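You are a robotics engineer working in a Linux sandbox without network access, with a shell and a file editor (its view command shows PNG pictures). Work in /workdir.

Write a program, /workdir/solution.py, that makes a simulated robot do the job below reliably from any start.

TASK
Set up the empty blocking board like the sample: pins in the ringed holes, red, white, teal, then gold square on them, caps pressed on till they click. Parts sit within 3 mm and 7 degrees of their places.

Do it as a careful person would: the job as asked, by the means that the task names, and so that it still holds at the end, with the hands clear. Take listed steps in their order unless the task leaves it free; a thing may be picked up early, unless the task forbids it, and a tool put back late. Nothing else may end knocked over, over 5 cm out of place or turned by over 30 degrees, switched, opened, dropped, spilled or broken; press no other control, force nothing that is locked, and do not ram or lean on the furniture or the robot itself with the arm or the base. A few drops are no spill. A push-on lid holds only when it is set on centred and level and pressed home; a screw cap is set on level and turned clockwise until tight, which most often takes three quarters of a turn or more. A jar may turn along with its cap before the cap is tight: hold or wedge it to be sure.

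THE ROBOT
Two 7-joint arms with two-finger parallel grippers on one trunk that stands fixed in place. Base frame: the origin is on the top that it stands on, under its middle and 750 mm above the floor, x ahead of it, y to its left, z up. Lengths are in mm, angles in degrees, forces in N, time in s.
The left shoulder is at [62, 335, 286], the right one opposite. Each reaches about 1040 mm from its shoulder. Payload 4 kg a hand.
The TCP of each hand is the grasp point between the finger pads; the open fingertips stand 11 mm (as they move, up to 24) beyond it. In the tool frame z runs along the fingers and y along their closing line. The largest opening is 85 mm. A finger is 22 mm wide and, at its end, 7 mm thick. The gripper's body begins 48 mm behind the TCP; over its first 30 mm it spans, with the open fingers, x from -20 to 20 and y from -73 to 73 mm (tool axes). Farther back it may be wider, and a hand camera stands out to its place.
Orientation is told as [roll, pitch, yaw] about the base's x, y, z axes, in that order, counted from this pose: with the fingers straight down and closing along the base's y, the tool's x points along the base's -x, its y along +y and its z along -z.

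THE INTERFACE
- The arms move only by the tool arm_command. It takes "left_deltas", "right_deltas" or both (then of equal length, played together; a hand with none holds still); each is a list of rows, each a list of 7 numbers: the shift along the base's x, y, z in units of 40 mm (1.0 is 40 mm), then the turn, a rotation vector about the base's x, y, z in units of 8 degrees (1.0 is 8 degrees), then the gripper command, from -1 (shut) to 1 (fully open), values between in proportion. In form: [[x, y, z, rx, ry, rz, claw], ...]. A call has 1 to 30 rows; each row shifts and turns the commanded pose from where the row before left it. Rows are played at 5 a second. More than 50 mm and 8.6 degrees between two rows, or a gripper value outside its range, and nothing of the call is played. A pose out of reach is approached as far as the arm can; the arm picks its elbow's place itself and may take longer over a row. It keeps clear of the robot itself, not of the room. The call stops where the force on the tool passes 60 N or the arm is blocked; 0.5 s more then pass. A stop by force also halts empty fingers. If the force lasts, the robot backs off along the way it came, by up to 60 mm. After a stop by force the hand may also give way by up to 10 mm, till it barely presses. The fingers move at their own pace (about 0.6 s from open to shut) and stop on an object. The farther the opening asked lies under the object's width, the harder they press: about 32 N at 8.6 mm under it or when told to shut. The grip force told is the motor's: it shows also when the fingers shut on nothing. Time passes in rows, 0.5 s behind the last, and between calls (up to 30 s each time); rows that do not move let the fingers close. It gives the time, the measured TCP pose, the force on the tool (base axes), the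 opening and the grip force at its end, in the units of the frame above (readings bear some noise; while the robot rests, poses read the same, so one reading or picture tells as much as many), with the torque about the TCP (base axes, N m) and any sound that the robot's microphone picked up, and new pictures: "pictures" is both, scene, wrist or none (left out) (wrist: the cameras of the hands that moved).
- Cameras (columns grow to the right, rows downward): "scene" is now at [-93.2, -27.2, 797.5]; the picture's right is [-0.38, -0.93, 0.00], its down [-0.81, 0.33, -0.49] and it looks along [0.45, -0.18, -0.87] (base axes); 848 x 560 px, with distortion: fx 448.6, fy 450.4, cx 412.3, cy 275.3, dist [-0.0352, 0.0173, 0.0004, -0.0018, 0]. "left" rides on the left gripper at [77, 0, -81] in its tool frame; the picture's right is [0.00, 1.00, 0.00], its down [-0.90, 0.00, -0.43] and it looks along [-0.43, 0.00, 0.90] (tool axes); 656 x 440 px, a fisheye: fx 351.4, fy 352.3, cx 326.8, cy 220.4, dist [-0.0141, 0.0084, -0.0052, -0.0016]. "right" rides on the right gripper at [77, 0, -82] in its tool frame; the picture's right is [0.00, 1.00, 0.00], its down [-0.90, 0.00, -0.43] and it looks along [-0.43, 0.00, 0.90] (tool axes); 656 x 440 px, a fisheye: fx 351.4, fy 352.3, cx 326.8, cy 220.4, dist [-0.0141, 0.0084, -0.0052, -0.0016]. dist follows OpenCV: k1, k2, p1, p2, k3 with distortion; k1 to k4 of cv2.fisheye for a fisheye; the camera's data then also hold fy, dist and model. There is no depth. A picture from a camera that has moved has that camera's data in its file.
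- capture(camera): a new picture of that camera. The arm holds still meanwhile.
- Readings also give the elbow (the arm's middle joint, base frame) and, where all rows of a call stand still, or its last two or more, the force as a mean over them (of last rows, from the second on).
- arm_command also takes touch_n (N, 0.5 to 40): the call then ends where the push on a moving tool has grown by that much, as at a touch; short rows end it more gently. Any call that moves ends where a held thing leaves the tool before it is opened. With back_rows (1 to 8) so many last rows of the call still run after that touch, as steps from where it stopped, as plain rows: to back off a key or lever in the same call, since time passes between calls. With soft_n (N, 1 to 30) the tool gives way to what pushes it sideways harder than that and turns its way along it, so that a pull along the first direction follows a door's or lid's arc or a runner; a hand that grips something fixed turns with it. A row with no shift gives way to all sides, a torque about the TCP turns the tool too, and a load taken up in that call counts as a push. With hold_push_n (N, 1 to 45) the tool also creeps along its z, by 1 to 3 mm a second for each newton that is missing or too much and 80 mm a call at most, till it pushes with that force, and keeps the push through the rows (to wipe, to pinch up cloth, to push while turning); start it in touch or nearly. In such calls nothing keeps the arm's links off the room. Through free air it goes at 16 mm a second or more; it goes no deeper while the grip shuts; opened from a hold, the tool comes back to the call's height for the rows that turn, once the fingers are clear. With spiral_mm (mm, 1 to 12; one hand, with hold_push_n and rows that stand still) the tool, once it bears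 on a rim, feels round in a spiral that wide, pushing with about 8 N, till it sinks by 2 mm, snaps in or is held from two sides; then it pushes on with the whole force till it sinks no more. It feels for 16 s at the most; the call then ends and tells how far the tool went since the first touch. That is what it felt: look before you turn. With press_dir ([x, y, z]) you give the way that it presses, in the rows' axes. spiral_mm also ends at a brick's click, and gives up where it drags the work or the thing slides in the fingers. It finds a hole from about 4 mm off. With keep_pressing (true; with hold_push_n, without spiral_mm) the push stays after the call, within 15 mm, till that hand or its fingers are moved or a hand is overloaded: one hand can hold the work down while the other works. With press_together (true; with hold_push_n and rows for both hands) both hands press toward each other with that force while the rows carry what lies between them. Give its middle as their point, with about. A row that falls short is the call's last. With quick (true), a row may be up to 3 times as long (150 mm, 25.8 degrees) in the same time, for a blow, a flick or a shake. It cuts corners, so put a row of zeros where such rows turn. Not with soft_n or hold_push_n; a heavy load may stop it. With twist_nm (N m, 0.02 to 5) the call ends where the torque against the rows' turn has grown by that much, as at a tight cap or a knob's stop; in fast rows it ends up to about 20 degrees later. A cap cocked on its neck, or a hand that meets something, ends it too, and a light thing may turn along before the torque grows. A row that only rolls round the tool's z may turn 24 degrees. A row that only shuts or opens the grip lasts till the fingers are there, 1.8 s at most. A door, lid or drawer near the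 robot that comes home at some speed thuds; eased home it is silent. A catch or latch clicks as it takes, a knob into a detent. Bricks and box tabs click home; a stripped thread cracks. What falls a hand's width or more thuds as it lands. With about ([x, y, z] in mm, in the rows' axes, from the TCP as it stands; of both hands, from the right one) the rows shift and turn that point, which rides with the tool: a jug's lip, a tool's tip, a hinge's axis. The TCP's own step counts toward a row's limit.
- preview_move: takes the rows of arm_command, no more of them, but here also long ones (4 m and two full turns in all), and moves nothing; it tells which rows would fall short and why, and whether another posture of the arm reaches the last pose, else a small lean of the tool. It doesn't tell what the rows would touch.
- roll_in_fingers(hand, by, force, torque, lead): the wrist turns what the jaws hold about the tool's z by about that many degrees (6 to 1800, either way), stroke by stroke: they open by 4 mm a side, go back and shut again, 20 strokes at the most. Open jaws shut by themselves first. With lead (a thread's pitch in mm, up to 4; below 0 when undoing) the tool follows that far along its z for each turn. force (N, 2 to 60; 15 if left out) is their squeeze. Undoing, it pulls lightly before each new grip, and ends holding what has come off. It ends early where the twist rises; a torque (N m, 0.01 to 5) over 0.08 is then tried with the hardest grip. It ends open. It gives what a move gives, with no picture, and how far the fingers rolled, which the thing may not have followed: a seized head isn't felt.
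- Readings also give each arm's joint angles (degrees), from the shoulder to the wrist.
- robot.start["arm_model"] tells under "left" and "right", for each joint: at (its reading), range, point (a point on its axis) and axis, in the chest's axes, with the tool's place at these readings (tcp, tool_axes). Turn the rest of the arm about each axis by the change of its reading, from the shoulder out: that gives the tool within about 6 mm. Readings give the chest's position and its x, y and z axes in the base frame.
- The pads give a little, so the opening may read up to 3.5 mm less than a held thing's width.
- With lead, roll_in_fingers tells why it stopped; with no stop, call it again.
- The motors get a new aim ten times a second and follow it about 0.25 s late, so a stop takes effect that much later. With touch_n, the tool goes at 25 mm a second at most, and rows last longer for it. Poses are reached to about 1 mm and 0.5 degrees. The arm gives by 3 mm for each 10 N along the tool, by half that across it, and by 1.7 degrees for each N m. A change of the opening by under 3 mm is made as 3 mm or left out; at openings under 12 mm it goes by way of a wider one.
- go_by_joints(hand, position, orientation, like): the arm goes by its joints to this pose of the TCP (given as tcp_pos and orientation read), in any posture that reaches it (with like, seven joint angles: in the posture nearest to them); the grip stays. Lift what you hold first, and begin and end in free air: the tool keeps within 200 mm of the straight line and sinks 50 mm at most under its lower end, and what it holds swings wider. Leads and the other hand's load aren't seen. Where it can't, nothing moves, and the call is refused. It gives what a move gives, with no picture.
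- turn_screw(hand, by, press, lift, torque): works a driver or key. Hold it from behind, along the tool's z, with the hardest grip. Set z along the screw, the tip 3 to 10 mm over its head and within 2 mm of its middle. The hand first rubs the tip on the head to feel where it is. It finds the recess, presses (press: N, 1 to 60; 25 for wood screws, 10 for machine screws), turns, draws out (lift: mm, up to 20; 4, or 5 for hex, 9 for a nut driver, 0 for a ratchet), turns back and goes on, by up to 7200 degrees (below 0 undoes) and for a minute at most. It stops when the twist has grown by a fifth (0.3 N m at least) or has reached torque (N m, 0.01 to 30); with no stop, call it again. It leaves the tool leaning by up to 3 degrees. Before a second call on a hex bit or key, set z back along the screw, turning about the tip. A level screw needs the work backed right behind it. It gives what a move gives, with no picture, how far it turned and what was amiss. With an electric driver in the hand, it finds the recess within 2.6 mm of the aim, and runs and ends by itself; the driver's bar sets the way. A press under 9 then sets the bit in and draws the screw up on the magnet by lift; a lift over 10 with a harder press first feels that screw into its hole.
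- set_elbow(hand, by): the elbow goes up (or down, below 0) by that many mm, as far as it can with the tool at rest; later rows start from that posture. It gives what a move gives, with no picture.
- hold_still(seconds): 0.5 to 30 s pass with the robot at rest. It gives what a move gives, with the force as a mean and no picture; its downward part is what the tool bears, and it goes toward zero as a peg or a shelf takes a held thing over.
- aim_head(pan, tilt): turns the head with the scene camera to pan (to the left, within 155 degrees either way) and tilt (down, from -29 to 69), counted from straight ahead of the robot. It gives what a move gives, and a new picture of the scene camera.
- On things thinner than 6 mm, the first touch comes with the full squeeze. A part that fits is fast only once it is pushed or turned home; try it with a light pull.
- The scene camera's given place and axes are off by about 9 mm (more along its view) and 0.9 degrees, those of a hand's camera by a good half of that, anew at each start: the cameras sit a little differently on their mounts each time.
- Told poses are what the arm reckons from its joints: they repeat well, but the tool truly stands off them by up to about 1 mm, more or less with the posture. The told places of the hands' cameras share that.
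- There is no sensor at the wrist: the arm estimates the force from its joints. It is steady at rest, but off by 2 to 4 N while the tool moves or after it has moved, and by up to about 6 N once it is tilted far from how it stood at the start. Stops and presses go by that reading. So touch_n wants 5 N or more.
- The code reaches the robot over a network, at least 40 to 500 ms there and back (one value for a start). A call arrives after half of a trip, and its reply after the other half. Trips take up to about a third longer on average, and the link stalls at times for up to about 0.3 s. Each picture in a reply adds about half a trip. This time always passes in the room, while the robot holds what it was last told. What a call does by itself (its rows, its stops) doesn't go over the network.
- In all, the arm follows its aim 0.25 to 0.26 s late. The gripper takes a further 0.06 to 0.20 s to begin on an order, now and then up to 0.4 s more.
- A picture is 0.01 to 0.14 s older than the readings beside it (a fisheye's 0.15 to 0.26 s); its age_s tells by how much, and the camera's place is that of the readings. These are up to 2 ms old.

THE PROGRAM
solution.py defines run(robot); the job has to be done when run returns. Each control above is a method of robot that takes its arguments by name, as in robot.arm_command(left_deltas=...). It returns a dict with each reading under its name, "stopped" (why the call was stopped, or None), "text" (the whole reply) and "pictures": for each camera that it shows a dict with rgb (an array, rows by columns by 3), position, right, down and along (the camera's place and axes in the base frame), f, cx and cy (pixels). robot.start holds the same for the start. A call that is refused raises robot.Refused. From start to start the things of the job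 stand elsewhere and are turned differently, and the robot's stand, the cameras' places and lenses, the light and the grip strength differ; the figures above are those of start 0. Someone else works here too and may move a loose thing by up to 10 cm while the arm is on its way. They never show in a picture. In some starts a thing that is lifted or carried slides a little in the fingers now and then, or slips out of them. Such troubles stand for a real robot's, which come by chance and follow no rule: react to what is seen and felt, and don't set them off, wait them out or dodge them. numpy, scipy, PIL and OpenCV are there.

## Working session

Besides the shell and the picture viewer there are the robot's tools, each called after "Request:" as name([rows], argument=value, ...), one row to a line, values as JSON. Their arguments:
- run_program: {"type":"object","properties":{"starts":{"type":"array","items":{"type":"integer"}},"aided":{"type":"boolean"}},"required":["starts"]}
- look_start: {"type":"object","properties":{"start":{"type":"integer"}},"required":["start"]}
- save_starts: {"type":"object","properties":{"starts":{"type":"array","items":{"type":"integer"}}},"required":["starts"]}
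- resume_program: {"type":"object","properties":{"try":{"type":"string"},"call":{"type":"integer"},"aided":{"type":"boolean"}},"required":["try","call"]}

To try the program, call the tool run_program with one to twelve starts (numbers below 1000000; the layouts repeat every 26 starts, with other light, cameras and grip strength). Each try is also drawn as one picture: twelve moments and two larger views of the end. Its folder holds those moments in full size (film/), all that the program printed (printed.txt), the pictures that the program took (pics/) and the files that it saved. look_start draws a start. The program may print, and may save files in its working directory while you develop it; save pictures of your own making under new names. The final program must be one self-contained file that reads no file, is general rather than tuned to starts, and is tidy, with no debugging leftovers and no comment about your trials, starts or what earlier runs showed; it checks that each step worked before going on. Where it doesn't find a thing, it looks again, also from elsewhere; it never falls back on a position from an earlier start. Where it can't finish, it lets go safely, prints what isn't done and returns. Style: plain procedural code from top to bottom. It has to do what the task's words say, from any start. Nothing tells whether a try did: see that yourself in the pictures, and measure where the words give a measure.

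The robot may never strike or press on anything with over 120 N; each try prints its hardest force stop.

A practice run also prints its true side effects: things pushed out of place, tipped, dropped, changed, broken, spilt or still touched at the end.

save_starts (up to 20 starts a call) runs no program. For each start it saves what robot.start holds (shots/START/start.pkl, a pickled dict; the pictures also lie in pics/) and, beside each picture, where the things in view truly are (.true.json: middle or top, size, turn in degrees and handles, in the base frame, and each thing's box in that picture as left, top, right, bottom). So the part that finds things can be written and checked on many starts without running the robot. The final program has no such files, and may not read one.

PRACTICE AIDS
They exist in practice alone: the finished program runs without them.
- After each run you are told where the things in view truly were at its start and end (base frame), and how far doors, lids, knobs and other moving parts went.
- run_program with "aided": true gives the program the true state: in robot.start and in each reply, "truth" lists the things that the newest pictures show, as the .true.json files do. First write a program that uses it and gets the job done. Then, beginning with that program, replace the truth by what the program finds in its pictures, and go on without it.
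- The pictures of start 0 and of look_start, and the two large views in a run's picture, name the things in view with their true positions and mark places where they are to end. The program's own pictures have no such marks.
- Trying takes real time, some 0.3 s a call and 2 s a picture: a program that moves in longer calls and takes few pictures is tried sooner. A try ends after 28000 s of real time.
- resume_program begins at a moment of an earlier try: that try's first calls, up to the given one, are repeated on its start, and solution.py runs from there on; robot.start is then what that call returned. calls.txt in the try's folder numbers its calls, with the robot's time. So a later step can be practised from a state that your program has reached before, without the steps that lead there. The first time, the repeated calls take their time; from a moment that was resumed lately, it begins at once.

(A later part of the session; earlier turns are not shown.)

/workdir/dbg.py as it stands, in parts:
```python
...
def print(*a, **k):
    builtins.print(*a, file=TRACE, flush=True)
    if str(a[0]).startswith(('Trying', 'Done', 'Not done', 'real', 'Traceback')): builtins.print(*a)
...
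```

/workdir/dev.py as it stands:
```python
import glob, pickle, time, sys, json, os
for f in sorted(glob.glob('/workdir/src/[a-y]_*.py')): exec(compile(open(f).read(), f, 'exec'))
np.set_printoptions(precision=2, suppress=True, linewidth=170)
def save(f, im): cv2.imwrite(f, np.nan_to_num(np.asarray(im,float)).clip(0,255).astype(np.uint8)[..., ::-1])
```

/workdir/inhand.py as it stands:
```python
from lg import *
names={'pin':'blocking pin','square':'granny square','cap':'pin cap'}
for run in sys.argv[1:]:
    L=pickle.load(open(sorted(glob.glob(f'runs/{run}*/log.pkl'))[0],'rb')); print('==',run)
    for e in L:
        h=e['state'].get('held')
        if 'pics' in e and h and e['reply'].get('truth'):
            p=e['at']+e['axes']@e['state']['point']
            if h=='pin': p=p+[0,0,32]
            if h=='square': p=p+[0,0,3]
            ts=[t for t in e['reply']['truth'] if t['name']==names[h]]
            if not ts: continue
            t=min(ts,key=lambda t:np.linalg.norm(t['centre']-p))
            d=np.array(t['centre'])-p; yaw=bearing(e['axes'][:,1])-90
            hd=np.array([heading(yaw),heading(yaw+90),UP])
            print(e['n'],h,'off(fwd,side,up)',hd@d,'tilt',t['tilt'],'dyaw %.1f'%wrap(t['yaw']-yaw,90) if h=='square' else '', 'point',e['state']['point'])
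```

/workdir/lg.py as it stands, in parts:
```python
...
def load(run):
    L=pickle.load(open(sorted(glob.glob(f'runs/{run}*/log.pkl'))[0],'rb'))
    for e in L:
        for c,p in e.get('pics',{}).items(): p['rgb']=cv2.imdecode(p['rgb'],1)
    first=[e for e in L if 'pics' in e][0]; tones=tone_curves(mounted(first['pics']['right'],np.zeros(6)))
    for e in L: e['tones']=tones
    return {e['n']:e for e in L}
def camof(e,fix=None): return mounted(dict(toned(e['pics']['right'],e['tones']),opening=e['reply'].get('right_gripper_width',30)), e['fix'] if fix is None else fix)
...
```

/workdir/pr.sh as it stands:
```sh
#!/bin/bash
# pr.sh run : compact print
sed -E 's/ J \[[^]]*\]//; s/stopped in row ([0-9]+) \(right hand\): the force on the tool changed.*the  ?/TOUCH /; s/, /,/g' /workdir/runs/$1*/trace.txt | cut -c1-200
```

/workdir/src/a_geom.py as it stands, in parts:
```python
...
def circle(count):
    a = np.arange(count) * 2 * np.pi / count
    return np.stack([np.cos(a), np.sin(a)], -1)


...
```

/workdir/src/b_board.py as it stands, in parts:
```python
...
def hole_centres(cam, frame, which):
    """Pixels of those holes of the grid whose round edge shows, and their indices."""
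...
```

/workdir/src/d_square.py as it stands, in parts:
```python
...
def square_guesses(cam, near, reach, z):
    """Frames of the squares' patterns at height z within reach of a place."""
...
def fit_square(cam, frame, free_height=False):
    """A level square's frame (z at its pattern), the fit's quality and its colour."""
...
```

Request:
run_program(starts=[2,4,5,6,9,10], aided=true)

```text
start 2: the program ran to its end; ended at 694 s after 382 calls; force stops 0; side effects: block cap is still touched; picture: runs/014_start2/film.png
truly, at the start (base frame, mm): blocking board middle [466.0, -252.0, 11.0], turned 24.0 degrees; blocking pin middle [474.0, -60.0, 36.0], turned 30.0 degrees; blocking pin middle [513.0, -37.0, 36.0], turned 30.0 degrees; blocking pin middle [552.0, -15.0, 36.0], turned 30.0 degrees; blocking pin middle [591.0, 8.0, 36.0], turned 30.0 degrees; granny square middle [236.0, -362.0, 19.0], turned 63.0 degrees; granny square middle [357.0, -322.0, 19.0], turned 63.0 degrees; granny square middle [317.0, -403.0, 19.0], turned 63.0 degrees; granny square middle [277.0, -282.0, 19.0], turned 63.0 degrees; pin cap middle [392.0, -170.0, 7.0], turned 105.0 degrees; pin cap middle [332.0, -114.0, 7.0], turned 150.0 degrees; pin cap middle [587.0, -78.0, 7.0], turned -94.0 degrees; pin cap middle [610.0, -128.0, 7.0], turned -118.0 degrees; pin rack middle [532.0, -26.0, 10.0], turned 30.0 degrees; drying stand middle [297.0, -342.0, 8.0], turned 63.0 degrees; rubber stamp middle [382.0, 28.0, 39.0], turned 45.0 degrees
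truly, at the end (base frame, mm): blocking board middle [467.0, -252.0, 11.0], turned 24.0 degrees; blocking pin middle [442.0, -242.0, 38.0], turned 30.0 degrees; blocking pin middle [477.0, -226.0, 38.0], turned 30.0 degrees; blocking pin middle [457.0, -277.0, 38.0], turned 31.0 degrees; blocking pin middle [492.0, -262.0, 38.0], turned 30.0 degrees; granny square middle [467.0, -252.0, 25.0], turned 114.0 degrees; granny square middle [468.0, -252.0, 31.0], turned 24.0 degrees; granny square middle [467.0, -251.0, 37.0], turned 23.0 degrees; granny square middle [468.0, -251.0, 43.0], turned -156.0 degrees; pin cap middle [392.0, -170.0, 7.0], turned 105.0 degrees; pin cap middle [332.0, -114.0, 7.0], turned 150.0 degrees; pin cap middle [462.0, -253.0, 98.0], turned -149.0 degrees; pin cap middle [610.0, -128.0, 7.0], turned -118.0 degrees; drying stand middle [297.0, -342.0, 8.0], turned 63.0 degrees; pin rack middle [533.0, -26.0, 10.0], turned 30.0 degrees; zero key middle [260.0, -72.0, 25.0], slid to -0.0 (shut 0.0, open 2.0)
truly, parts that move: zero key slides from 0 (shut) to 2 (open) mm: -0 at the start, -0 to -0 on the way, -0 at the end; kitchen scale tare button slides from 0 (shut) to 2 (open) mm: -0 at the start, -0 to -0 on the way, -0 at the end; count key slides from 0 (shut) to 2 (open) mm: -0 at the start, -0 to -0 on the way, -0 at the end
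Trying again: the arm fell short.
Trying again: the board does not show past the hand.
Trying again: the board does not show past the hand.
Trying again: the board does not show past the hand.
Trying again: the board does not show past the hand.
Traceback Traceback (most recent call last):
  File "solution.py", line 1433, in inner
    job(Logged(robot))
    ~~~^^^^^^^^^^^^^^^
  File "solution.py", line 1393, in run
    persist(press_cap, persist(mount_cap))
                       ~~~~~~~^^^^^^^^^^^
  File "solution.py", line 1371, in persist
    return step(*details)
  File "solution.py", line 1303, in mount_cap
    cam = view_board(lambda: holding_at(np.r_[(S['board'][:3] - 62 * forward)[:2], TALLEST + 24], attitude, S['point']))
  File "solution.py", line 908, in view_board
    raise Missed('the board does not show past the hand')
<run_path>.Missed: the board does not show past the hand

real 1288

start 4: the program ran to its end; ended at 749 s after 451 calls; force stops 0; side effects: block cap is still touched; picture: runs/014_start4/film.png
truly, at the start (base frame, mm): blocking board middle [424.0, -184.0, 11.0], turned 90.0 degrees; blocking pin middle [538.0, -115.0, 36.0], turned 30.0 degrees; blocking pin middle [577.0, -93.0, 36.0], turned 30.0 degrees; blocking pin middle [616.0, -70.0, 36.0], turned 30.0 degrees; blocking pin middle [655.0, -47.0, 36.0], turned 30.0 degrees; granny square middle [193.0, -358.0, 19.0], turned 61.0 degrees; granny square middle [315.0, -322.0, 19.0], turned 61.0 degrees; granny square middle [271.0, -401.0, 19.0], turned 61.0 degrees; granny square middle [236.0, -279.0, 19.0], turned 61.0 degrees; pin cap middle [423.0, -37.0, 7.0], turned -92.0 degrees; pin cap middle [348.0, -61.0, 7.0], turned -72.0 degrees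; pin cap middle [451.0, -304.0, 7.0], turned 133.0 degrees; pin cap middle [537.0, -254.0, 7.0], turned -92.0 degrees; drying stand middle [254.0, -340.0, 8.0], turned 61.0 degrees; rubber stamp middle [382.0, 28.0, 39.0], turned 45.0 degrees; pin rack middle [597.0, -81.0, 10.0], turned 30.0 degrees
truly, at the end (base frame, mm): blocking board middle [424.0, -184.0, 11.0], turned 90.0 degrees; blocking pin middle [405.0, -165.0, 38.0], turned 31.0 degrees; blocking pin middle [443.0, -165.0, 38.0], turned 31.0 degrees; blocking pin middle [406.0, -203.0, 38.0], turned 11.0 degrees; blocking pin middle [444.0, -203.0, 38.0], turned 31.0 degrees; granny square middle [425.0, -184.0, 25.0], turned 90.0 degrees; granny square middle [425.0, -184.0, 31.0], turned 179.0 degrees; granny square middle [426.0, -184.0, 37.0], turned -179.0 degrees; granny square middle [425.0, -184.0, 43.0], turned 180.0 degrees; pin cap middle [423.0, -37.0, 7.0], turned -92.0 degrees; pin cap middle [348.0, -61.0, 7.0], turned -72.0 degrees; pin cap middle [451.0, -304.0, 7.0], turned 133.0 degrees; pin cap middle [418.0, -187.0, 98.0], turned -179.0 degrees; zero key middle [260.0, -72.0, 25.0], slid to -0.0 (shut 0.0, open 2.0); count key middle [232.0, -100.0, 25.0], slid to -0.0 (shut 0.0, open 2.0); row counter middle [233.0, -78.0, 12.0], turned 45.0 degrees
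truly, parts that move: zero key slides from 0 (shut) to 2 (open) mm: -0 at the start, -0 to -0 on the way, -0 at the end; count key slides from 0 (shut) to 2 (open) mm: -0 at the start, -0 to -0 on the way, -0 at the end; kitchen scale tare button slides from 0 (shut) to 2 (open) mm: -0 at the start, -0 to -0 on the way, -0 at the end
Trying again: the board does not show past the hand.
Trying again: the board does not show past the hand.
Trying again: the board does not show past the hand.
Trying again: the board does not show past the hand.
Trying again: the board does not show past the hand.
Traceback Traceback (most recent call last):
  File "solution.py", line 1433, in inner
    job(Logged(robot))
    ~~~^^^^^^^^^^^^^^^
  File "solution.py", line 1393, in run
    persist(press_cap, persist(mount_cap))
                       ~~~~~~~^^^^^^^^^^^
  File "solution.py", line 1371, in persist
    return step(*details)
  File "solution.py", line 1303, in mount_cap
    cam = view_board(lambda: holding_at(np.r_[(S['board'][:3] - 62 * forward)[:2], TALLEST + 24], attitude, S['point']))
  File "solution.py", line 908, in view_board
    raise Missed('the board does not show past the hand')
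<run_path>.Missed: the board does not show past the hand

real 1500

start 5: the program ran to its end; ended at 473 s after 184 calls; force stops 0; side effects: none; picture: runs/014_start5/film.png
truly, at the start (base frame, mm): blocking board middle [365.0, -173.0, 11.0], turned -84.0 degrees; blocking pin middle [494.0, -103.0, 36.0], turned 22.0 degrees; blocking pin middle [535.0, -86.0, 36.0], turned 22.0 degrees; blocking pin middle [577.0, -69.0, 36.0], turned 22.0 degrees; blocking pin middle [618.0, -52.0, 36.0], turned 22.0 degrees; granny square middle [175.0, -372.0, 19.0], turned 56.0 degrees; granny square middle [299.0, -346.0, 19.0], turned 56.0 degrees; granny square middle [250.0, -421.0, 19.0], turned 56.0 degrees; granny square middle [224.0, -297.0, 19.0], turned 56.0 degrees; pin cap middle [733.0, 20.0, 7.0], turned -78.0 degrees; pin cap middle [634.0, 33.0, 7.0], turned 9.0 degrees; pin cap middle [524.0, 86.0, 7.0], turned 10.0 degrees; pin cap middle [674.0, 1.0, 7.0], turned 139.0 degrees; drying stand middle [237.0, -359.0, 8.0], turned 56.0 degrees; kitchen scale tare button middle [559.0, 197.0, 19.0], slid to -0.0 (shut 0.0, open 2.0); rubber stamp middle [382.0, 28.0, 39.0], turned 45.0 degrees
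truly, at the end (base frame, mm): blocking board middle [365.0, -173.0, 11.0], turned -84.0 degrees; blocking pin middle [344.0, -156.0, 38.0], turned 23.0 degrees; blocking pin middle [382.0, -152.0, 38.0], turned 23.0 degrees; blocking pin middle [348.0, -194.0, 38.0], turned 22.0 degrees; blocking pin middle [386.0, -190.0, 38.0], turned 22.0 degrees; granny square middle [175.0, -372.0, 19.0], turned 56.0 degrees; granny square middle [299.0, -346.0, 19.0], turned 56.0 degrees; granny square middle [250.0, -421.0, 19.0], turned 56.0 degrees; granny square middle [224.0, -297.0, 19.0], turned 56.0 degrees; pin cap middle [733.0, 20.0, 7.0], turned -78.0 degrees; pin cap middle [634.0, 33.0, 7.0], turned 9.0 degrees; pin cap middle [524.0, 86.0, 7.0], turned 10.0 degrees; pin cap middle [674.0, 1.0, 7.0], turned 139.0 degrees; zero key middle [260.0, -72.0, 25.0], slid to -0.0 (shut 0.0, open 2.0); count key middle [232.0, -100.0, 25.0], slid to -0.0 (shut 0.0, open 2.0); row counter middle [233.0, -78.0, 12.0], turned 45.0 degrees
truly, parts that move: kitchen scale tare button slides from 0 (shut) to 2 (open) mm: -0 at the start, -0 to -0 on the way, -0 at the end; press lever turns from 0 (shut) to 65 (open) degrees: -0 at the start, -0 to -0 on the way, -0 at the end; zero key slides from 0 (shut) to 2 (open) mm: -0 at the start, -0 to -0 on the way, -0 at the end; count key slides from 0 (shut) to 2 (open) mm: -0 at the start, -0 to -0 on the way, -0 at the end
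Trying again: the red square was not found.
Trying again: the red square was not found.
Trying again: the red square was not found.
Trying again: the red square was not found.
Trying again: the red square was not found.
Traceback Traceback (most recent call last):
  File "solution.py", line 1433, in inner
    job(Logged(robot))
    ~~~^^^^^^^^^^^^^^^
  File "solution.py", line 1391, in run
    persist(lay_square, level)
    ~~~~~~~^^^^^^^^^^^^^^^^^^^
  File "solution.py", line 1371, in persist
    return step(*details)
  File "solution.py", line 1087, in lay_square
    take_square(colour, level)
    ~~~~~~~~~~~^^^^^^^^^^^^^^^
  File "solution.py", line 1046, in take_square
    square = find_square(colour)
  File "solution.py", line 1035, in find_square
    raise Missed(f'the {colour} square was not found')
<run_path>.Missed: the red square was not found

real 836

start 6: the program ran to its end; ended at 275 s after 214 calls; force stops 0; side effects: none; picture: runs/014_start6/film.png
truly, at the start (base frame, mm): blocking board middle [435.0, -237.0, 11.0], turned -78.0 degrees; blocking pin middle [488.0, -18.0, 36.0], turned 33.0 degrees; blocking pin middle [526.0, 6.0, 36.0], turned 33.0 degrees; blocking pin middle [564.0, 31.0, 36.0], turned 33.0 degrees; blocking pin middle [602.0, 55.0, 36.0], turned 33.0 degrees; granny square middle [219.0, -392.0, 19.0], turned 81.0 degrees; granny square middle [322.0, -317.0, 19.0], turned 81.0 degrees; granny square middle [307.0, -406.0, 19.0], turned 81.0 degrees; granny square middle [233.0, -303.0, 19.0], turned 81.0 degrees; pin cap middle [314.0, -53.0, 7.0], turned -49.0 degrees; pin cap middle [331.0, -161.0, 7.0], turned -117.0 degrees; pin cap middle [354.0, -29.0, 7.0], turned 131.0 degrees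; pin cap middle [626.0, -4.0, 7.0], turned -13.0 degrees; rubber stamp middle [382.0, 28.0, 39.0], turned 45.0 degrees; index card middle [290.0, 120.0, 0.0], turned 135.0 degrees; zero key middle [260.0, -72.0, 25.0], slid to -0.0 (shut 0.0, open 2.0)
truly, at the end (base frame, mm): blocking board middle [435.0, -237.0, 11.0], turned -78.0 degrees; blocking pin middle [412.0, -222.0, 38.0], turned 33.0 degrees; blocking pin middle [449.0, -214.0, 38.0], turned 33.0 degrees; blocking pin middle [420.0, -259.0, 38.0], turned 33.0 degrees; blocking pin middle [457.0, -251.0, 38.0], turned 33.0 degrees; granny square middle [219.0, -392.0, 19.0], turned 81.0 degrees; granny square middle [322.0, -317.0, 19.0], turned 81.0 degrees; granny square middle [307.0, -406.0, 19.0], turned 81.0 degrees; granny square middle [233.0, -303.0, 19.0], turned 81.0 degrees; pin cap middle [314.0, -53.0, 7.0], turned -49.0 degrees; pin cap middle [331.0, -161.0, 7.0], turned -117.0 degrees; pin cap middle [354.0, -29.0, 7.0], turned 131.0 degrees; pin cap middle [626.0, -4.0, 7.0], turned -13.0 degrees; drying stand middle [270.0, -354.0, 8.0], turned 81.0 degrees; sample board middle [148.0, -198.0, 39.0], turned 58.0 degrees; count key middle [232.0, -100.0, 25.0], slid to -0.0 (shut 0.0, open 2.0)
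truly, parts that move: zero key slides from 0 (shut) to 2 (open) mm: -0 at the start, -0 to -0 on the way, -0 at the end; press lever turns from 0 (shut) to 65 (open) degrees: -0 at the start, -0 to -0 on the way, -0 at the end; count key slides from 0 (shut) to 2 (open) mm: -0 at the start, -0 to -0 on the way, -0 at the end; kitchen scale tare button slides from 0 (shut) to 2 (open) mm: -0 at the start, -0 to -0 on the way, -0 at the end
Trying again: no way was found to reach the place.
Trying again: no way was found to reach the place.
Trying again: no way was found to reach the place.
Trying again: no way was found to reach the place.
Trying again: no way was found to reach the place.
Traceback Traceback (most recent call last):
  File "solution.py", line 1433, in inner
    job(Logged(robot))
    ~~~^^^^^^^^^^^^^^^
  File "solution.py", line 1391, in run
    persist(lay_square, level)
    ~~~~~~~^^^^^^^^^^^^^^^^^^^
  File "solution.py", line 1371, in persist
    return step(*details)
  File "solution.py", line 1087, in lay_square
    take_square(colour, level)
    ~~~~~~~~~~~^^^^^^^^^^^^^^^
  File "solution.py", line 1059, in take_square
    pick, _, end = best_plan(plans)
                   ~~~~~~~~~^^^^^^^
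  File "solution.py", line 741, in best_plan
    raise Stuck('no way was found to reach the place')
<run_path>.Stuck: no way was found to reach the place

real 545

start 9: the program ran to its end; ended at 642 s after 427 calls; force stops 0; side effects: block cap is still touched; picture: runs/014_start9/film.png
truly, at the start (base frame, mm): blocking board middle [356.0, -158.0, 11.0], turned 96.0 degrees; blocking pin middle [506.0, -59.0, 36.0], turned 49.0 degrees; blocking pin middle [536.0, -25.0, 36.0], turned 49.0 degrees; blocking pin middle [566.0, 9.0, 36.0], turned 49.0 degrees; blocking pin middle [596.0, 43.0, 36.0], turned 49.0 degrees; granny square middle [187.0, -344.0, 19.0], turned 66.0 degrees; granny square middle [306.0, -299.0, 19.0], turned 66.0 degrees; granny square middle [269.0, -381.0, 19.0], turned 66.0 degrees; granny square middle [224.0, -262.0, 19.0], turned 66.0 degrees; pin cap middle [602.0, -160.0, 7.0], turned 3.0 degrees; pin cap middle [655.0, 103.0, 7.0], turned 122.0 degrees; pin cap middle [462.0, 60.0, 7.0], turned -82.0 degrees; pin cap middle [438.0, -236.0, 7.0], turned -34.0 degrees; pin rack middle [551.0, -8.0, 10.0], turned 49.0 degrees; rubber stamp middle [382.0, 28.0, 39.0], turned 45.0 degrees; kitchen scale tare button middle [559.0, 197.0, 19.0], slid to -0.0 (shut 0.0, open 2.0)
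truly, at the end (base frame, mm): blocking board middle [356.0, -157.0, 11.0], turned 97.0 degrees; blocking pin middle [335.0, -141.0, 38.0], turned 50.0 degrees; blocking pin middle [373.0, -136.0, 38.0], turned 49.0 degrees; blocking pin middle [340.0, -178.0, 38.0], turned 49.0 degrees; blocking pin middle [378.0, -174.0, 38.0], turned 48.0 degrees; granny square middle [357.0, -156.0, 25.0], turned 98.0 degrees; granny square middle [357.0, -158.0, 31.0], turned 7.0 degrees; granny square middle [357.0, -158.0, 37.0], turned 7.0 degrees; granny square middle [357.0, -157.0, 43.0], turned 7.0 degrees; pin cap middle [352.0, -160.0, 99.0], turned -127.0 degrees; pin cap middle [655.0, 103.0, 7.0], turned 122.0 degrees; pin cap middle [462.0, 60.0, 7.0], turned -82.0 degrees; pin cap middle [438.0, -236.0, 7.0], turned -34.0 degrees; zero key middle [260.0, -72.0, 25.0], slid to -0.0 (shut 0.0, open 2.0); count key middle [232.0, -100.0, 25.0], slid to -0.0 (shut 0.0, open 2.0); row counter middle [233.0, -78.0, 12.0], turned 45.0 degrees
truly, parts that move: kitchen scale tare button slides from 0 (shut) to 2 (open) mm: -0 at the start, -0 to -0 on the way, -0 at the end; zero key slides from 0 (shut) to 2 (open) mm: -0 at the start, -0 to -0 on the way, -0 at the end; count key slides from 0 (shut) to 2 (open) mm: -0 at the start, -0 to -0 on the way, -0 at the end; press lever turns from 0 (shut) to 65 (open) degrees: -0 at the start, -0 to -0 on the way, -0 at the end
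Trying again: no way was found to reach the place.
Trying again: the board does not show past the hand.
Trying again: the board does not show past the hand.
Trying again: the board does not show past the hand.
Trying again: the board does not show past the hand.
Traceback Traceback (most recent call last):
  File "solution.py", line 1433, in inner
    job(Logged(robot))
    ~~~^^^^^^^^^^^^^^^
  File "solution.py", line 1393, in run
    persist(press_cap, persist(mount_cap))
                       ~~~~~~~^^^^^^^^^^^
  File "solution.py", line 1371, in persist
    return step(*details)
  File "solution.py", line 1303, in mount_cap
    cam = view_board(lambda: holding_at(np.r_[(S['board'][:3] - 62 * forward)[:2], TALLEST + 24], attitude, S['point']))
  File "solution.py", line 908, in view_board
    raise Missed('the board does not show past the hand')
<run_path>.Missed: the board does not show past the hand

real 1279

start 10: the program ran to its end; ended at 731 s after 397 calls; force stops 0; side effects: block cap is still touched; picture: runs/014_start10/film.png
truly, at the start (base frame, mm): blocking board middle [406.0, -210.0, 11.0], turned 136.0 degrees; blocking pin middle [477.0, -78.0, 36.0], turned 53.0 degrees; blocking pin middle [504.0, -42.0, 36.0], turned 53.0 degrees; blocking pin middle [531.0, -6.0, 36.0], turned 53.0 degrees; blocking pin middle [558.0, 30.0, 36.0], turned 53.0 degrees; granny square middle [219.0, -365.0, 19.0], turned 65.0 degrees; granny square middle [339.0, -321.0, 19.0], turned 65.0 degrees; granny square middle [301.0, -403.0, 19.0], turned 65.0 degrees; granny square middle [257.0, -283.0, 19.0], turned 65.0 degrees; pin cap middle [482.0, 46.0, 7.0], turned 58.0 degrees; pin cap middle [634.0, -25.0, 7.0], turned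 60.0 degrees; pin cap middle [468.0, -148.0, 7.0], turned -81.0 degrees; pin cap middle [671.0, 62.0, 7.0], turned -14.0 degrees; rubber stamp middle [382.0, 28.0, 39.0], turned 45.0 degrees; index card middle [290.0, 120.0, 0.0], turned 135.0 degrees; zero key middle [260.0, -72.0, 25.0], slid to -0.0 (shut 0.0, open 2.0)
truly, at the end (base frame, mm): blocking board middle [406.0, -210.0, 11.0], turned 136.0 degrees; blocking pin middle [379.0, -210.0, 38.0], turned 54.0 degrees; blocking pin middle [406.0, -183.0, 38.0], turned 53.0 degrees; blocking pin middle [406.0, -236.0, 38.0], turned 54.0 degrees; blocking pin middle [433.0, -209.0, 38.0], turned 53.0 degrees; granny square middle [407.0, -210.0, 25.0], turned 136.0 degrees; granny square middle [407.0, -210.0, 31.0], turned 136.0 degrees; granny square middle [407.0, -210.0, 37.0], turned 136.0 degrees; granny square middle [407.0, -210.0, 43.0], turned 135.0 degrees; pin cap middle [482.0, 46.0, 7.0], turned 58.0 degrees; pin cap middle [399.0, -212.0, 98.0], turned -139.0 degrees; pin cap middle [468.0, -148.0, 7.0], turned -81.0 degrees; pin cap middle [671.0, 62.0, 7.0], turned -14.0 degrees; drying stand middle [279.0, -343.0, 8.0], turned 65.0 degrees; zero key middle [260.0, -72.0, 25.0], slid to -0.0 (shut 0.0, open 2.0); count key middle [232.0, -100.0, 25.0], slid to -0.0 (shut 0.0, open 2.0)
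truly, parts that move: zero key slides from 0 (shut) to 2 (open) mm: -0 at the start, -0 to -0 on the way, -0 at the end; press lever turns from 0 (shut) to 65 (open) degrees: -0 at the start, -0 to -0 on the way, -0 at the end; count key slides from 0 (shut) to 2 (open) mm: -0 at the start, -0 to -0 on the way, -0 at the end; kitchen scale tare button slides from 0 (shut) to 2 (open) mm: -0 at the start, -0 to -0 on the way, -0 at the end
Trying again: the board does not show past the hand.
Trying again: the board does not show past the hand.
Trying again: the board does not show past the hand.
Trying again: the board does not show past the hand.
Trying again: the board does not show past the hand.
Traceback Traceback (most recent call last):
  File "solution.py", line 1433, in inner
    job(Logged(robot))
    ~~~^^^^^^^^^^^^^^^
  File "solution.py", line 1393, in run
    persist(press_cap, persist(mount_cap))
                       ~~~~~~~^^^^^^^^^^^
  File "solution.py", line 1371, in persist
    return step(*details)
  File "solution.py", line 1303, in mount_cap
    cam = view_board(lambda: holding_at(np.r_[(S['board'][:3] - 62 * forward)[:2], TALLEST + 24], attitude, S['point']))
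  File "solution.py", line 908, in view_board
    raise Missed('the board does not show past the hand')
<run_path>.Missed: the board does not show past the hand

real 1439
```

```bash
cd /workdir; for s in 2 4 5 6 9 10; do echo "== $s"; grep -E "^(thread|in hand|stack|calibration)" runs/014_start$s/trace.txt | sed -E 's/([0-9]\.[0-9]{2})[0-9]+/\1/g; s/ +/ /g' | tr '\n' ';' | sed 's/thread \[0\. 0\.\]/T/g; s/in hand/\nH/g' | cut -c1-170; echo; done; python3 - <<'E'
from lg import *
ims=[]
for s in (2,4,9,10):
    L=load(f'014_start{s}')
    n=[n for n,e in L.items() if 'pics' in e and 'mount_cap' in e['who'] and 'view_board' in e['who']][0]
    cam=camof(L[n]); im=cam['rgb'].copy()
    k,px=hole_centres(cam,L[n]['state']['board'],np.arange(25))
    for p in px: cv2.circle(im,tuple(p.astype(int).tolist()),3,(0,255,0),1)
    ims.append(im[0:360,150:500])
save('/tmp/a.png',np.hstack(ims))
E
```

```text
== 2
calibration [-3.95 2.19 9.91 0.06 -0.45 0.2 ] [ 466.4 -252.2 22.02 23.92] 0.38 7;
H [ 0.13 -0.5 0. ];T True -0.13;T True -0.33;thread [1.3 0. ] True -0.43;thread [0.65 1.13] False -7.93;
H [ 0.13 -0.75 -0. ];T False -8.16;
H [-0. -0.37 0. ];T False -7.99;
H [-0.5 -0.75 -0. ];T False -7.30;
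H [ 0.87 0.21 -0.09 0.94 -0.15] 0.74;T False -12.29;stack [ 0.05 -0.47 -2.68 -0.42] 0.69 red;
H [-0.02 -0.8 -0.76 -2.08 -0.35] 0.55;T False -12.75;stack [ 0.32 0.55 -1.08 0.13] 0.72 white;
H [-0.61 -0.59 -0.37 -1.23 -1.26] 0.56;T False -11.77;stack [-0.2 0.51 -1.49 -0.33] 0.74 teal;
H [ 0.84 0.05 -0.77 0.97 -1.2 ] 0.62;T False -12.26;stack [ 0.75 0.85 -1.18 -0.26] 0.71 gold;

== 4
calibration [ 2.31 -0.36 9.93 -0.28 0.03 -0.21] [ 424.33 -184.72 22.02 -0.25] 0.23 7;
H [1.13 0.25 0. ];T False -8.38;
H [-0. 0.12 -0. ];T False -8.19;
H [ 0.12 -0. -0. ];T False -7.88;
H [ 0.13 0.37 -0. ];T False -7.77;
H [ 0.1 -0.3 0.44 0.3 8.16] 0.74;T False -12.17;stack [ 0.39 -0.59 -2.85 -0.37] 0.63 red;
H [-0.78 -0.48 -8.72 -0.26 -2.94] 0.62;T False -11.81;stack [ 0.56 -0.96 0.17 -0.52] 0.68 white;
H [-1.53 -0.57 -2.97 -0.96 -4.95] 0.51;T False -12.15;stack [ 0.07 0.64 -3.93 0.57] 0.74 teal;
H [-1.57 -0.95 -2.69 0.34 -1.84] 0.65;T False -12.27;stack [ 0.97 0.02 0.19 -0.08] 0.68 gold;

== 5
calibration [ 1.7 6.89 0.88 -0.2 0.11 0.55] [ 363.53 -173.17 22.02 -84.16] 0.47 6;
H [0. 0.62 0. ];T False -8.13;
H [-0. 0.87 0. ];T False -8.02;
H [0.13 0.75 0. ];T False -8.29;
H [ 0.5 0.38 -0. ];T False -8.04;

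== 6
calibration [ 0.45 -2.74 -8.57 -0.26 -0.35 -0.27] [ 434.14 -236.52 21.9 11.66] 0.27 6;
H [-0. 0.87 0. ];T False -8.36;
H [0.13 1. 0. ];T True -0.12;T True 0.07;thread [1.3 0. ] True 0.07;thread [0.65 1.13] True -1.42;thread [-0.65 1.13] False -7.72;
H [0.62 0.88 0. ];T False -7.68;
H [-0.13 0.87 -0. ];T False -7.77;

== 9
calibration [ 1.55 3.31 -4.18 0.79 -0.35 -0.13] [ 356.9 -157.67 21.9 -83.66] 0.42 7;
H [-0. -0. 0.];T False -8.03;
H [1.62 0.38 0. ];T True -0.15;T True -0.65;thread [1.3 0. ] True -0.65;thread [0.65 1.13] True 0.04;thread [-0.65 1.13] True 0.24;thread [-1.3 0. ] True 0.34;thread [-0.
H [ 0.13 0.25 -0. ];T False -8.12;
H [1.13 0.12 0. ];T False -8.26;
H [ 0.54 -0.59 0.37 -0.12 3.26] 0.80;T False -12.32;stack [ 0.31 0.84 -0.14 0.05] 0.73 red;
H [ 0.75 0.9 -0.28 0.43 -0.3 ] 0.81;T False -12.68;stack [-0.23 -0.51 -0.04 -0.15] 0.75 white;
H [ 0.36 0.92 0.71 -0.03 0.75] 0.85;T False -11.89;stack [ 0.47 -0.83 -2.25 0.29] 0.81 teal;
H [ 0.76 0.69 -0.64 0.42 0.22] 0.80;T False -11.93;stack [ 0.17 0.03 -0.66 -0.15] 0.76 gold;

== 10
calibration [ 1.3 0.59 4.56 0.63 -0.29 -0.24] [ 405.49 -209.68 22.02 -44.35] 0.34 7;
H [-0.13 0.25 0. ];T False -8.77;
H [-0.12 0.38 0. ];T False -7.81;
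H [0. 0.37 0. ];T False -7.88;
H [ 0. -0. 0.];T False -7.93;
H [-0.26 0.38 -0.62 0.07 1.67] 0.76;T False -11.90;stack [ 0.46 -0.37 0.21 -0.47] 0.74 red;
H [-0.19 0.54 -1.5 0.04 -2.77] 0.74;T False -12.20;stack [ 0.77 -0.21 0.34 -0.33] 0.77 white;
H [ 0.13 0.69 0.08 -0.84 -1.4 ] 0.79;T False -11.92;stack [ 0.28 0.32 -1.06 -1.07] 0.79 teal;
H [-0.6 0.6 -0.09 -0.66 -0.47] 0.77;T False -12.07;stack [ 0.98 0.11 -0.83 -0.27] 0.78 gold;
```

View /tmp/a.png

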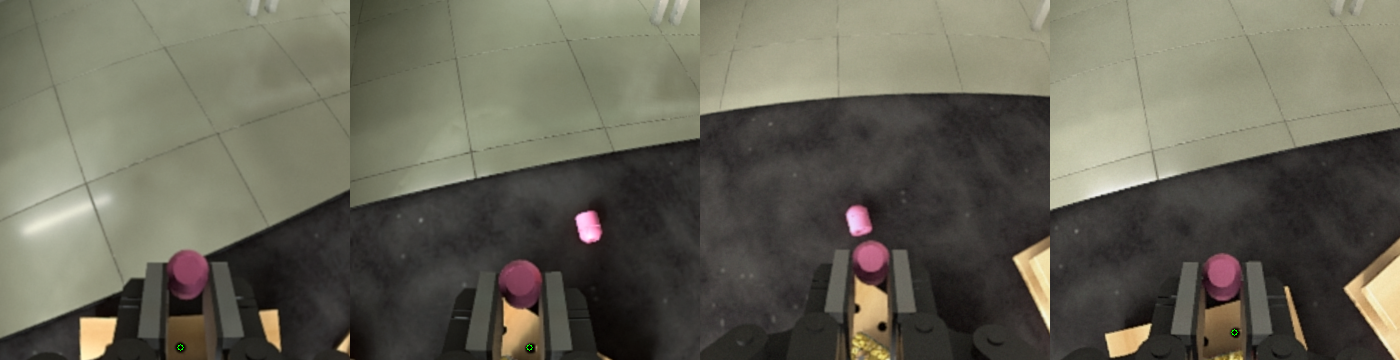

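```bash
cd /workdir && python3 inhand.py 014_start4 | awk '!s[$2$NF$(NF-1)]++' | cut -c1-110; python3 inhand.py 014_start2 014_start9 014_start10 | grep -v pin| awk '!s[$2$NF$(NF-1)]++' | cut -c1-110;  ./pr.sh 014_start5 | grep -A8 -m1 find_square | cut -c1-150; grep -A16 -m1 find_square runs/014_start6/trace.txt | cut -c1-250 | sed 's/right hand would fall short//; s/take_square.best_plan.reachable//'
```

```text
== 014_start4
37 pin off(fwd,side,up) [ 0.96  0.27 -0.5 ] tilt 0  point [-0.36 -0.   65.7 ]
52 pin off(fwd,side,up) [ 0.43  0.25 -0.2 ] tilt 0  point [-0.35  0.   65.5 ]
67 pin off(fwd,side,up) [ 0.43  0.04 -0.1 ] tilt 0  point [ 0.11  0.   66.3 ]
82 pin off(fwd,side,up) [ 1.08 -0.25 -0.3 ] tilt 0  point [-0.14  0.   66.6 ]
103 square off(fwd,side,up) [0.31 0.39 0.9 ] tilt 2 dyaw 0.3 point [-8.69 -0.   17.89]
122 square off(fwd,side,up) [ 0.49 -0.1  -6.3 ] tilt 2 dyaw 0.2 point [-5.3  -0.   18.82]
143 square off(fwd,side,up) [0.32 0.05 0.38] tilt 2 dyaw 0.4 point [-4.93 -0.   19.16]
167 square off(fwd,side,up) [ 0.54  0.02 -0.02] tilt 1 dyaw 0.3 point [-4.46 -0.   18.91]
203 cap off(fwd,side,up) [-0.42 -0.28  1.2 ] tilt 90  point [-0.28  0.   18.4 ]
220 cap off(fwd,side,up) [ 0.6  -0.47 -0.21] tilt 0  point [ 7.5   0.   19.94]
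== 014_start2
107 square off(fwd,side,up) [-0.39  0.3   1.39] tilt 5 dyaw 0.4 point [-6.42  0.   19.01]
128 square off(fwd,side,up) [0.17 0.01 1.7 ] tilt 4 dyaw -0.5 point [-3.03 -0.   18.15]
147 square off(fwd,side,up) [ 0.84 -0.07  2.2 ] tilt 5 dyaw -0.4 point [-4.97 -0.   19.26]
170 square off(fwd,side,up) [-0.58  0.44  0.79] tilt 3 dyaw 0.5 point [-3.95 -0.   19.32]
205 cap off(fwd,side,up) [-0.1   0.45  0.3 ] tilt 90  point [-7.67  0.   21.01]
232 cap off(fwd,side,up) [ 0.17 -0.35  1.21] tilt 90  point [-0.88  0.   18.51]
247 cap off(fwd,side,up) [-0.15  0.13 -0.6 ] tilt 0  point [ 6.83 -0.   19.93]
== 014_start9
119 square off(fwd,side,up) [-0.6   0.79  2.32] tilt 6 dyaw 0.1 point [-8.81  0.   17.49]
149 square off(fwd,side,up) [-1.12 -0.39  1.2 ] tilt 2 dyaw 0.1 point [-5.46  0.   18.13]
173 square off(fwd,side,up) [-0.26 -0.27  1.3 ] tilt 2 dyaw 0.0 point [-4.42  0.   19.25]
197 square off(fwd,side,up) [-1.2  -0.74  1.  ] tilt 2 dyaw 0.1 point [-4.75 -0.   19.34]
259 cap off(fwd,side,up) [0.44 1.03 0.89] tilt 90  point [ 0.99  0.   18.5 ]
273 cap off(fwd,side,up) [-0.66  0.42  0.93] tilt 1  point [ 6.39 -0.   20.06]
== 014_start10
99 square off(fwd,side,up) [-0.27 -0.54  0.68] tilt 2 dyaw 0.6 point [-7.75  0.   18.7 ]
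118 square off(fwd,side,up) [-0.8  -0.05 -0.09] tilt 1 dyaw 0.3 point [-4.87  0.   19.09]
137 square off(fwd,side,up) [-0.52  0.11  1.  ] tilt 1 dyaw -0.2 point [-5.13  0.   18.99]
156 square off(fwd,side,up) [-0.15  0.44  1.29] tilt 3 dyaw 0.4 point [-4.99 -0.   19.36]
182 cap off(fwd,side,up) [ 0.32 -0.14  0.49] tilt 90  point [ 0.88 -0.   18.9 ]
199 cap off(fwd,side,up) [ 1.12  0.42 -0.68] tilt 1  point [ 6.4  -0.   20.52]
    square = find_square(colour)
  File "solution.py",line 1035,in find_square
    raise Missed(f'the {colour} square was not found')
<run_path>.Missed: the red square was not found

real 836
  #103 find_square/look_at/travel t 185.5 [235.9, -371.9, 115.4] [-0.1, 20.0, 47.9] F [1.0, 2.1, -1.0] w 68.4 0.2 J [40, 18, 39, 140, 5, 40, -137]   
  #104 capture find_square/look_at/look
  #105 take_square/best_plan/lift_elbow t 188.2 [236.2, -371.9, 115.4] [-0.1, 20.0, 47.9] F [0.9, 1.6, -0.4] w 68.4 0.0 J [20, 16, 14, 139, 15, 41, -150]   
  #106 preview  : row 2, 3, 4, 5, 6, 7, 8, 9, 10, 11, 12, 13, 14, 15, 16 (row 2: joint 4, 7 at its end (1 is at the shoulder); short by 4.0 mm and 19.0 degrees; another posture of the arm reac
  #107 preview  : row 2, 3, 4, 5, 6, 7, 8, 9, 10, 11, 12, 13, 14, 15, 16 (row 2: joint 4, 7 at its end (1 is at the shoulder); short by 4.0 mm and 19.0 degrees; another posture of the arm reac
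  #108 preview  : row 12 (row 12: the arm would meet the robot's body; short by 0.0 mm and 5.0 degrees; another posture of the arm reaches the last pose)
  #109 preview  : row 2, 3, 4, 5, 6, 7, 8, 9, 10, 11, 12, 13, 14 (row 2: joint 4, 7 at its end (1 is at the shoulder); short by 4.0 mm and 19.0 degrees; another posture of the arm reaches the 
  #110 preview  : row 2, 3, 4, 5, 6, 7, 8, 9, 16, 17, 18, 19, 20 (row 2: joint 4, 7 at its end (1 is at the shoulder); short by 3.0 mm and 21.0 degrees; another posture of the arm reaches the 
  #111 preview  : row 2, 3, 4, 5, 6, 7, 8, 9, 10, 11, 12, 13, 14 (row 2: joint 4, 7 at its end (1 is at the shoulder); short by 4.0 mm and 19.0 degrees; another posture of the arm reaches the 
  #112 preview  : row 2, 3, 4, 5, 6, 7, 8, 9, 16, 17, 18, 19, 20 (row 2: joint 4, 7 at its end (1 is at the shoulder); short by 3.0 mm and 21.0 degrees; another posture of the arm reaches the 
  #113 preview  : row 12 (row 12: the arm would meet the robot's body; short by 0.0 mm and 5.0 degrees; another posture of the arm reaches the last pose)
  #114 preview  : row 2, 3, 4, 5, 6, 7, 8, 9, 16, 17, 18, 19, 20 (row 2: joint 4, 7 at its end (1 is at the shoulder); short by 3.0 mm and 20.0 degrees; another posture of the arm reaches the 
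  #115 preview  : row 2, 3, 4, 5, 6, 7, 8, 9, 18, 19, 20, 21, 22, 23, 24, 25, 26, 27 (row 2: joint 4, 7 at its end (1 is at the shoulder); short by 3.0 mm and 21.0 degrees; another posture of 
  #116 preview  : row 2, 3, 4, 5, 6, 7, 8, 9, 17, 18, 19, 20, 21, 22, 23, 24, 25, 26 (row 2: joint 4, 7 at its end (1 is at the shoulder); short by 3.0 mm and 21.0 degrees; another posture of 
  #117 preview  : row 2, 3, 4, 5, 6, 7, 8, 9, 17, 18, 19, 20, 21, 22, 23, 24, 25, 26 (row 2: joint 4, 7 at its end (1 is at the shoulder); short by 3.0 mm and 20.0 degrees; another posture of 
  #118 preview  : row 2, 3, 4, 5, 6, 7, 8, 9, 10, 11, 12, 13, 14, 15 (row 2: joint 4, 7 at its end (1 is at the shoulder); short by 4.0 mm and 19.0 degrees; another posture of the arm reaches 
  #119 preview  : row 2, 3, 4, 5, 6, 7, 8, 9, 10, 11, 12, 13, 14, 15 (row 2: joint 4, 7 at its end (1 is at the shoulder); short by 4.0 mm and 19.0 degrees; another posture of the arm reaches 
```

```bash
cd /workdir && ./pr.sh 014_start5 | grep -v -E "capture|preview|lift_elbow" | awk '/rise/{n++} n>=4' | head -12 | cut -c1-110; python3 - <<'E'
from lg import *
L=load('014_start5')
ns=[n for n,e in L.items() if 'pics' in e and n>84][:6]
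ims=[]
for n in [5]+ns[:2]:
    cam=camof(L[n],L[max(L)]['fix']); im=cam['rgb'].copy()
    gs=square_guesses(cam,(250,-340),230,21.3)
    print(n,[(g[:2].round().tolist(),)+tuple(np.round(fit_square(cam,g)[1],2) for _ in [0])+(fit_square(cam,g)[2],) for g in gs])
    ims.append(cv2.resize(im,None,fx=0.7,fy=0.7,interpolation=cv2.INTER_AREA))
save('/tmp/a.png',np.hstack(ims)); print(L[ns[0]]['state'])
E
```

```text
  #84 set_pin/rise t 137.6 [385.5,-190.5,115.3] [-0.1,-0.1,112.7] F [-1.2,0.8,0.3] w 20.0 0.1   
  #86 lookouts/look_at/travel t 145.9 [436.4,-184.1,280.4] [-0.2,20.0,119.5] F [-1.0,-0.4,0.5] w 67.5 0.1   
  #89 lookouts/look_at/travel t 156.0 [507.5,-7.0,280.2] [0.1,19.9,-120.0] F [0.1,1.1,0.7] w 67.5 0.1   
  #93 lookouts/look_at/travel t 167.8 [285.9,-344.2,280.6] [0.0,20.1,130.1] F [-0.2,-1.0,-0.1] w 68.0 0.0   
  #96 lookouts/look_at/travel t 177.7 [613.6,-217.6,280.0] [0.0,19.8,159.8] F [0.5,0.4,0.7] w 67.5 0.0   
  #99 lookouts/look_at/travel t 186.5 [292.6,-62.5,280.3] [-0.1,20.1,-160.0] F [0.3,0.6,-1.2] w 67.5 0.0   
Trying again: the red square was not found.
  #102 lookouts/look_at/travel t 205.4 [436.2,-184.0,279.8] [0.0,19.9,120.0] F [-1.3,-0.4,-0.3] w 67.5 0.0   
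  #105 lookouts/look_at/travel t 215.5 [506.5,-6.9,280.2] [0.0,20.1,-119.9] F [-0.9,0.5,0.2] w 67.5 0.0   
  #109 lookouts/look_at/travel t 226.3 [285.2,-344.2,280.1] [0.0,20.1,130.1] F [-1.5,0.2,-0.6] w 67.5 0.0   
  #112 lookouts/look_at/travel t 236.1 [612.7,-217.2,280.0] [0.1,20.0,160.1] F [-0.5,0.0,-0.2] w 67.5 0.0   
  #115 lookouts/look_at/travel t 244.5 [293.4,-62.4,279.6] [0.0,19.8,-159.9] F [0.9,-0.7,0.3] w 67.5 0.0   
5 [([298.0, -348.0], np.float64(0.92), 'white'), ([248.0, -422.0], np.float64(0.85), 'teal'), ([224.0, -298.0], np.float64(0.86), 'gold'), ([173.0, -373.0], np.float64(0.76), 'red'), ([152.0, -214.0], np.float64(0.28), 'white')]
87 [([224.0, -298.0], np.float64(0.88), 'gold'), ([298.0, -348.0], np.float64(0.9), 'white'), ([249.0, -422.0], np.float64(0.86), 'teal'), ([173.0, -373.0], np.float64(0.79), 'red'), ([252.0, -81.0], np.float64(0.22), 'white')]
90 [([509.0, -326.0], np.float64(0.23), 'white')]
{'held': None, 'board': array([ 364.08, -173.53,   21.85,  -84.17]), 'rack': array([551.74, -78.95,  20.  ,  22.52]), 'sample': array([ 119.2 , -167.81,   69.5 ]), 'aim': (array([ 436.42, -183.93,  280.16]), array([ -0.08,  20.  , 119.8 ])), 'point': array([-0.18,  0.38, 66.2 ])}
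```

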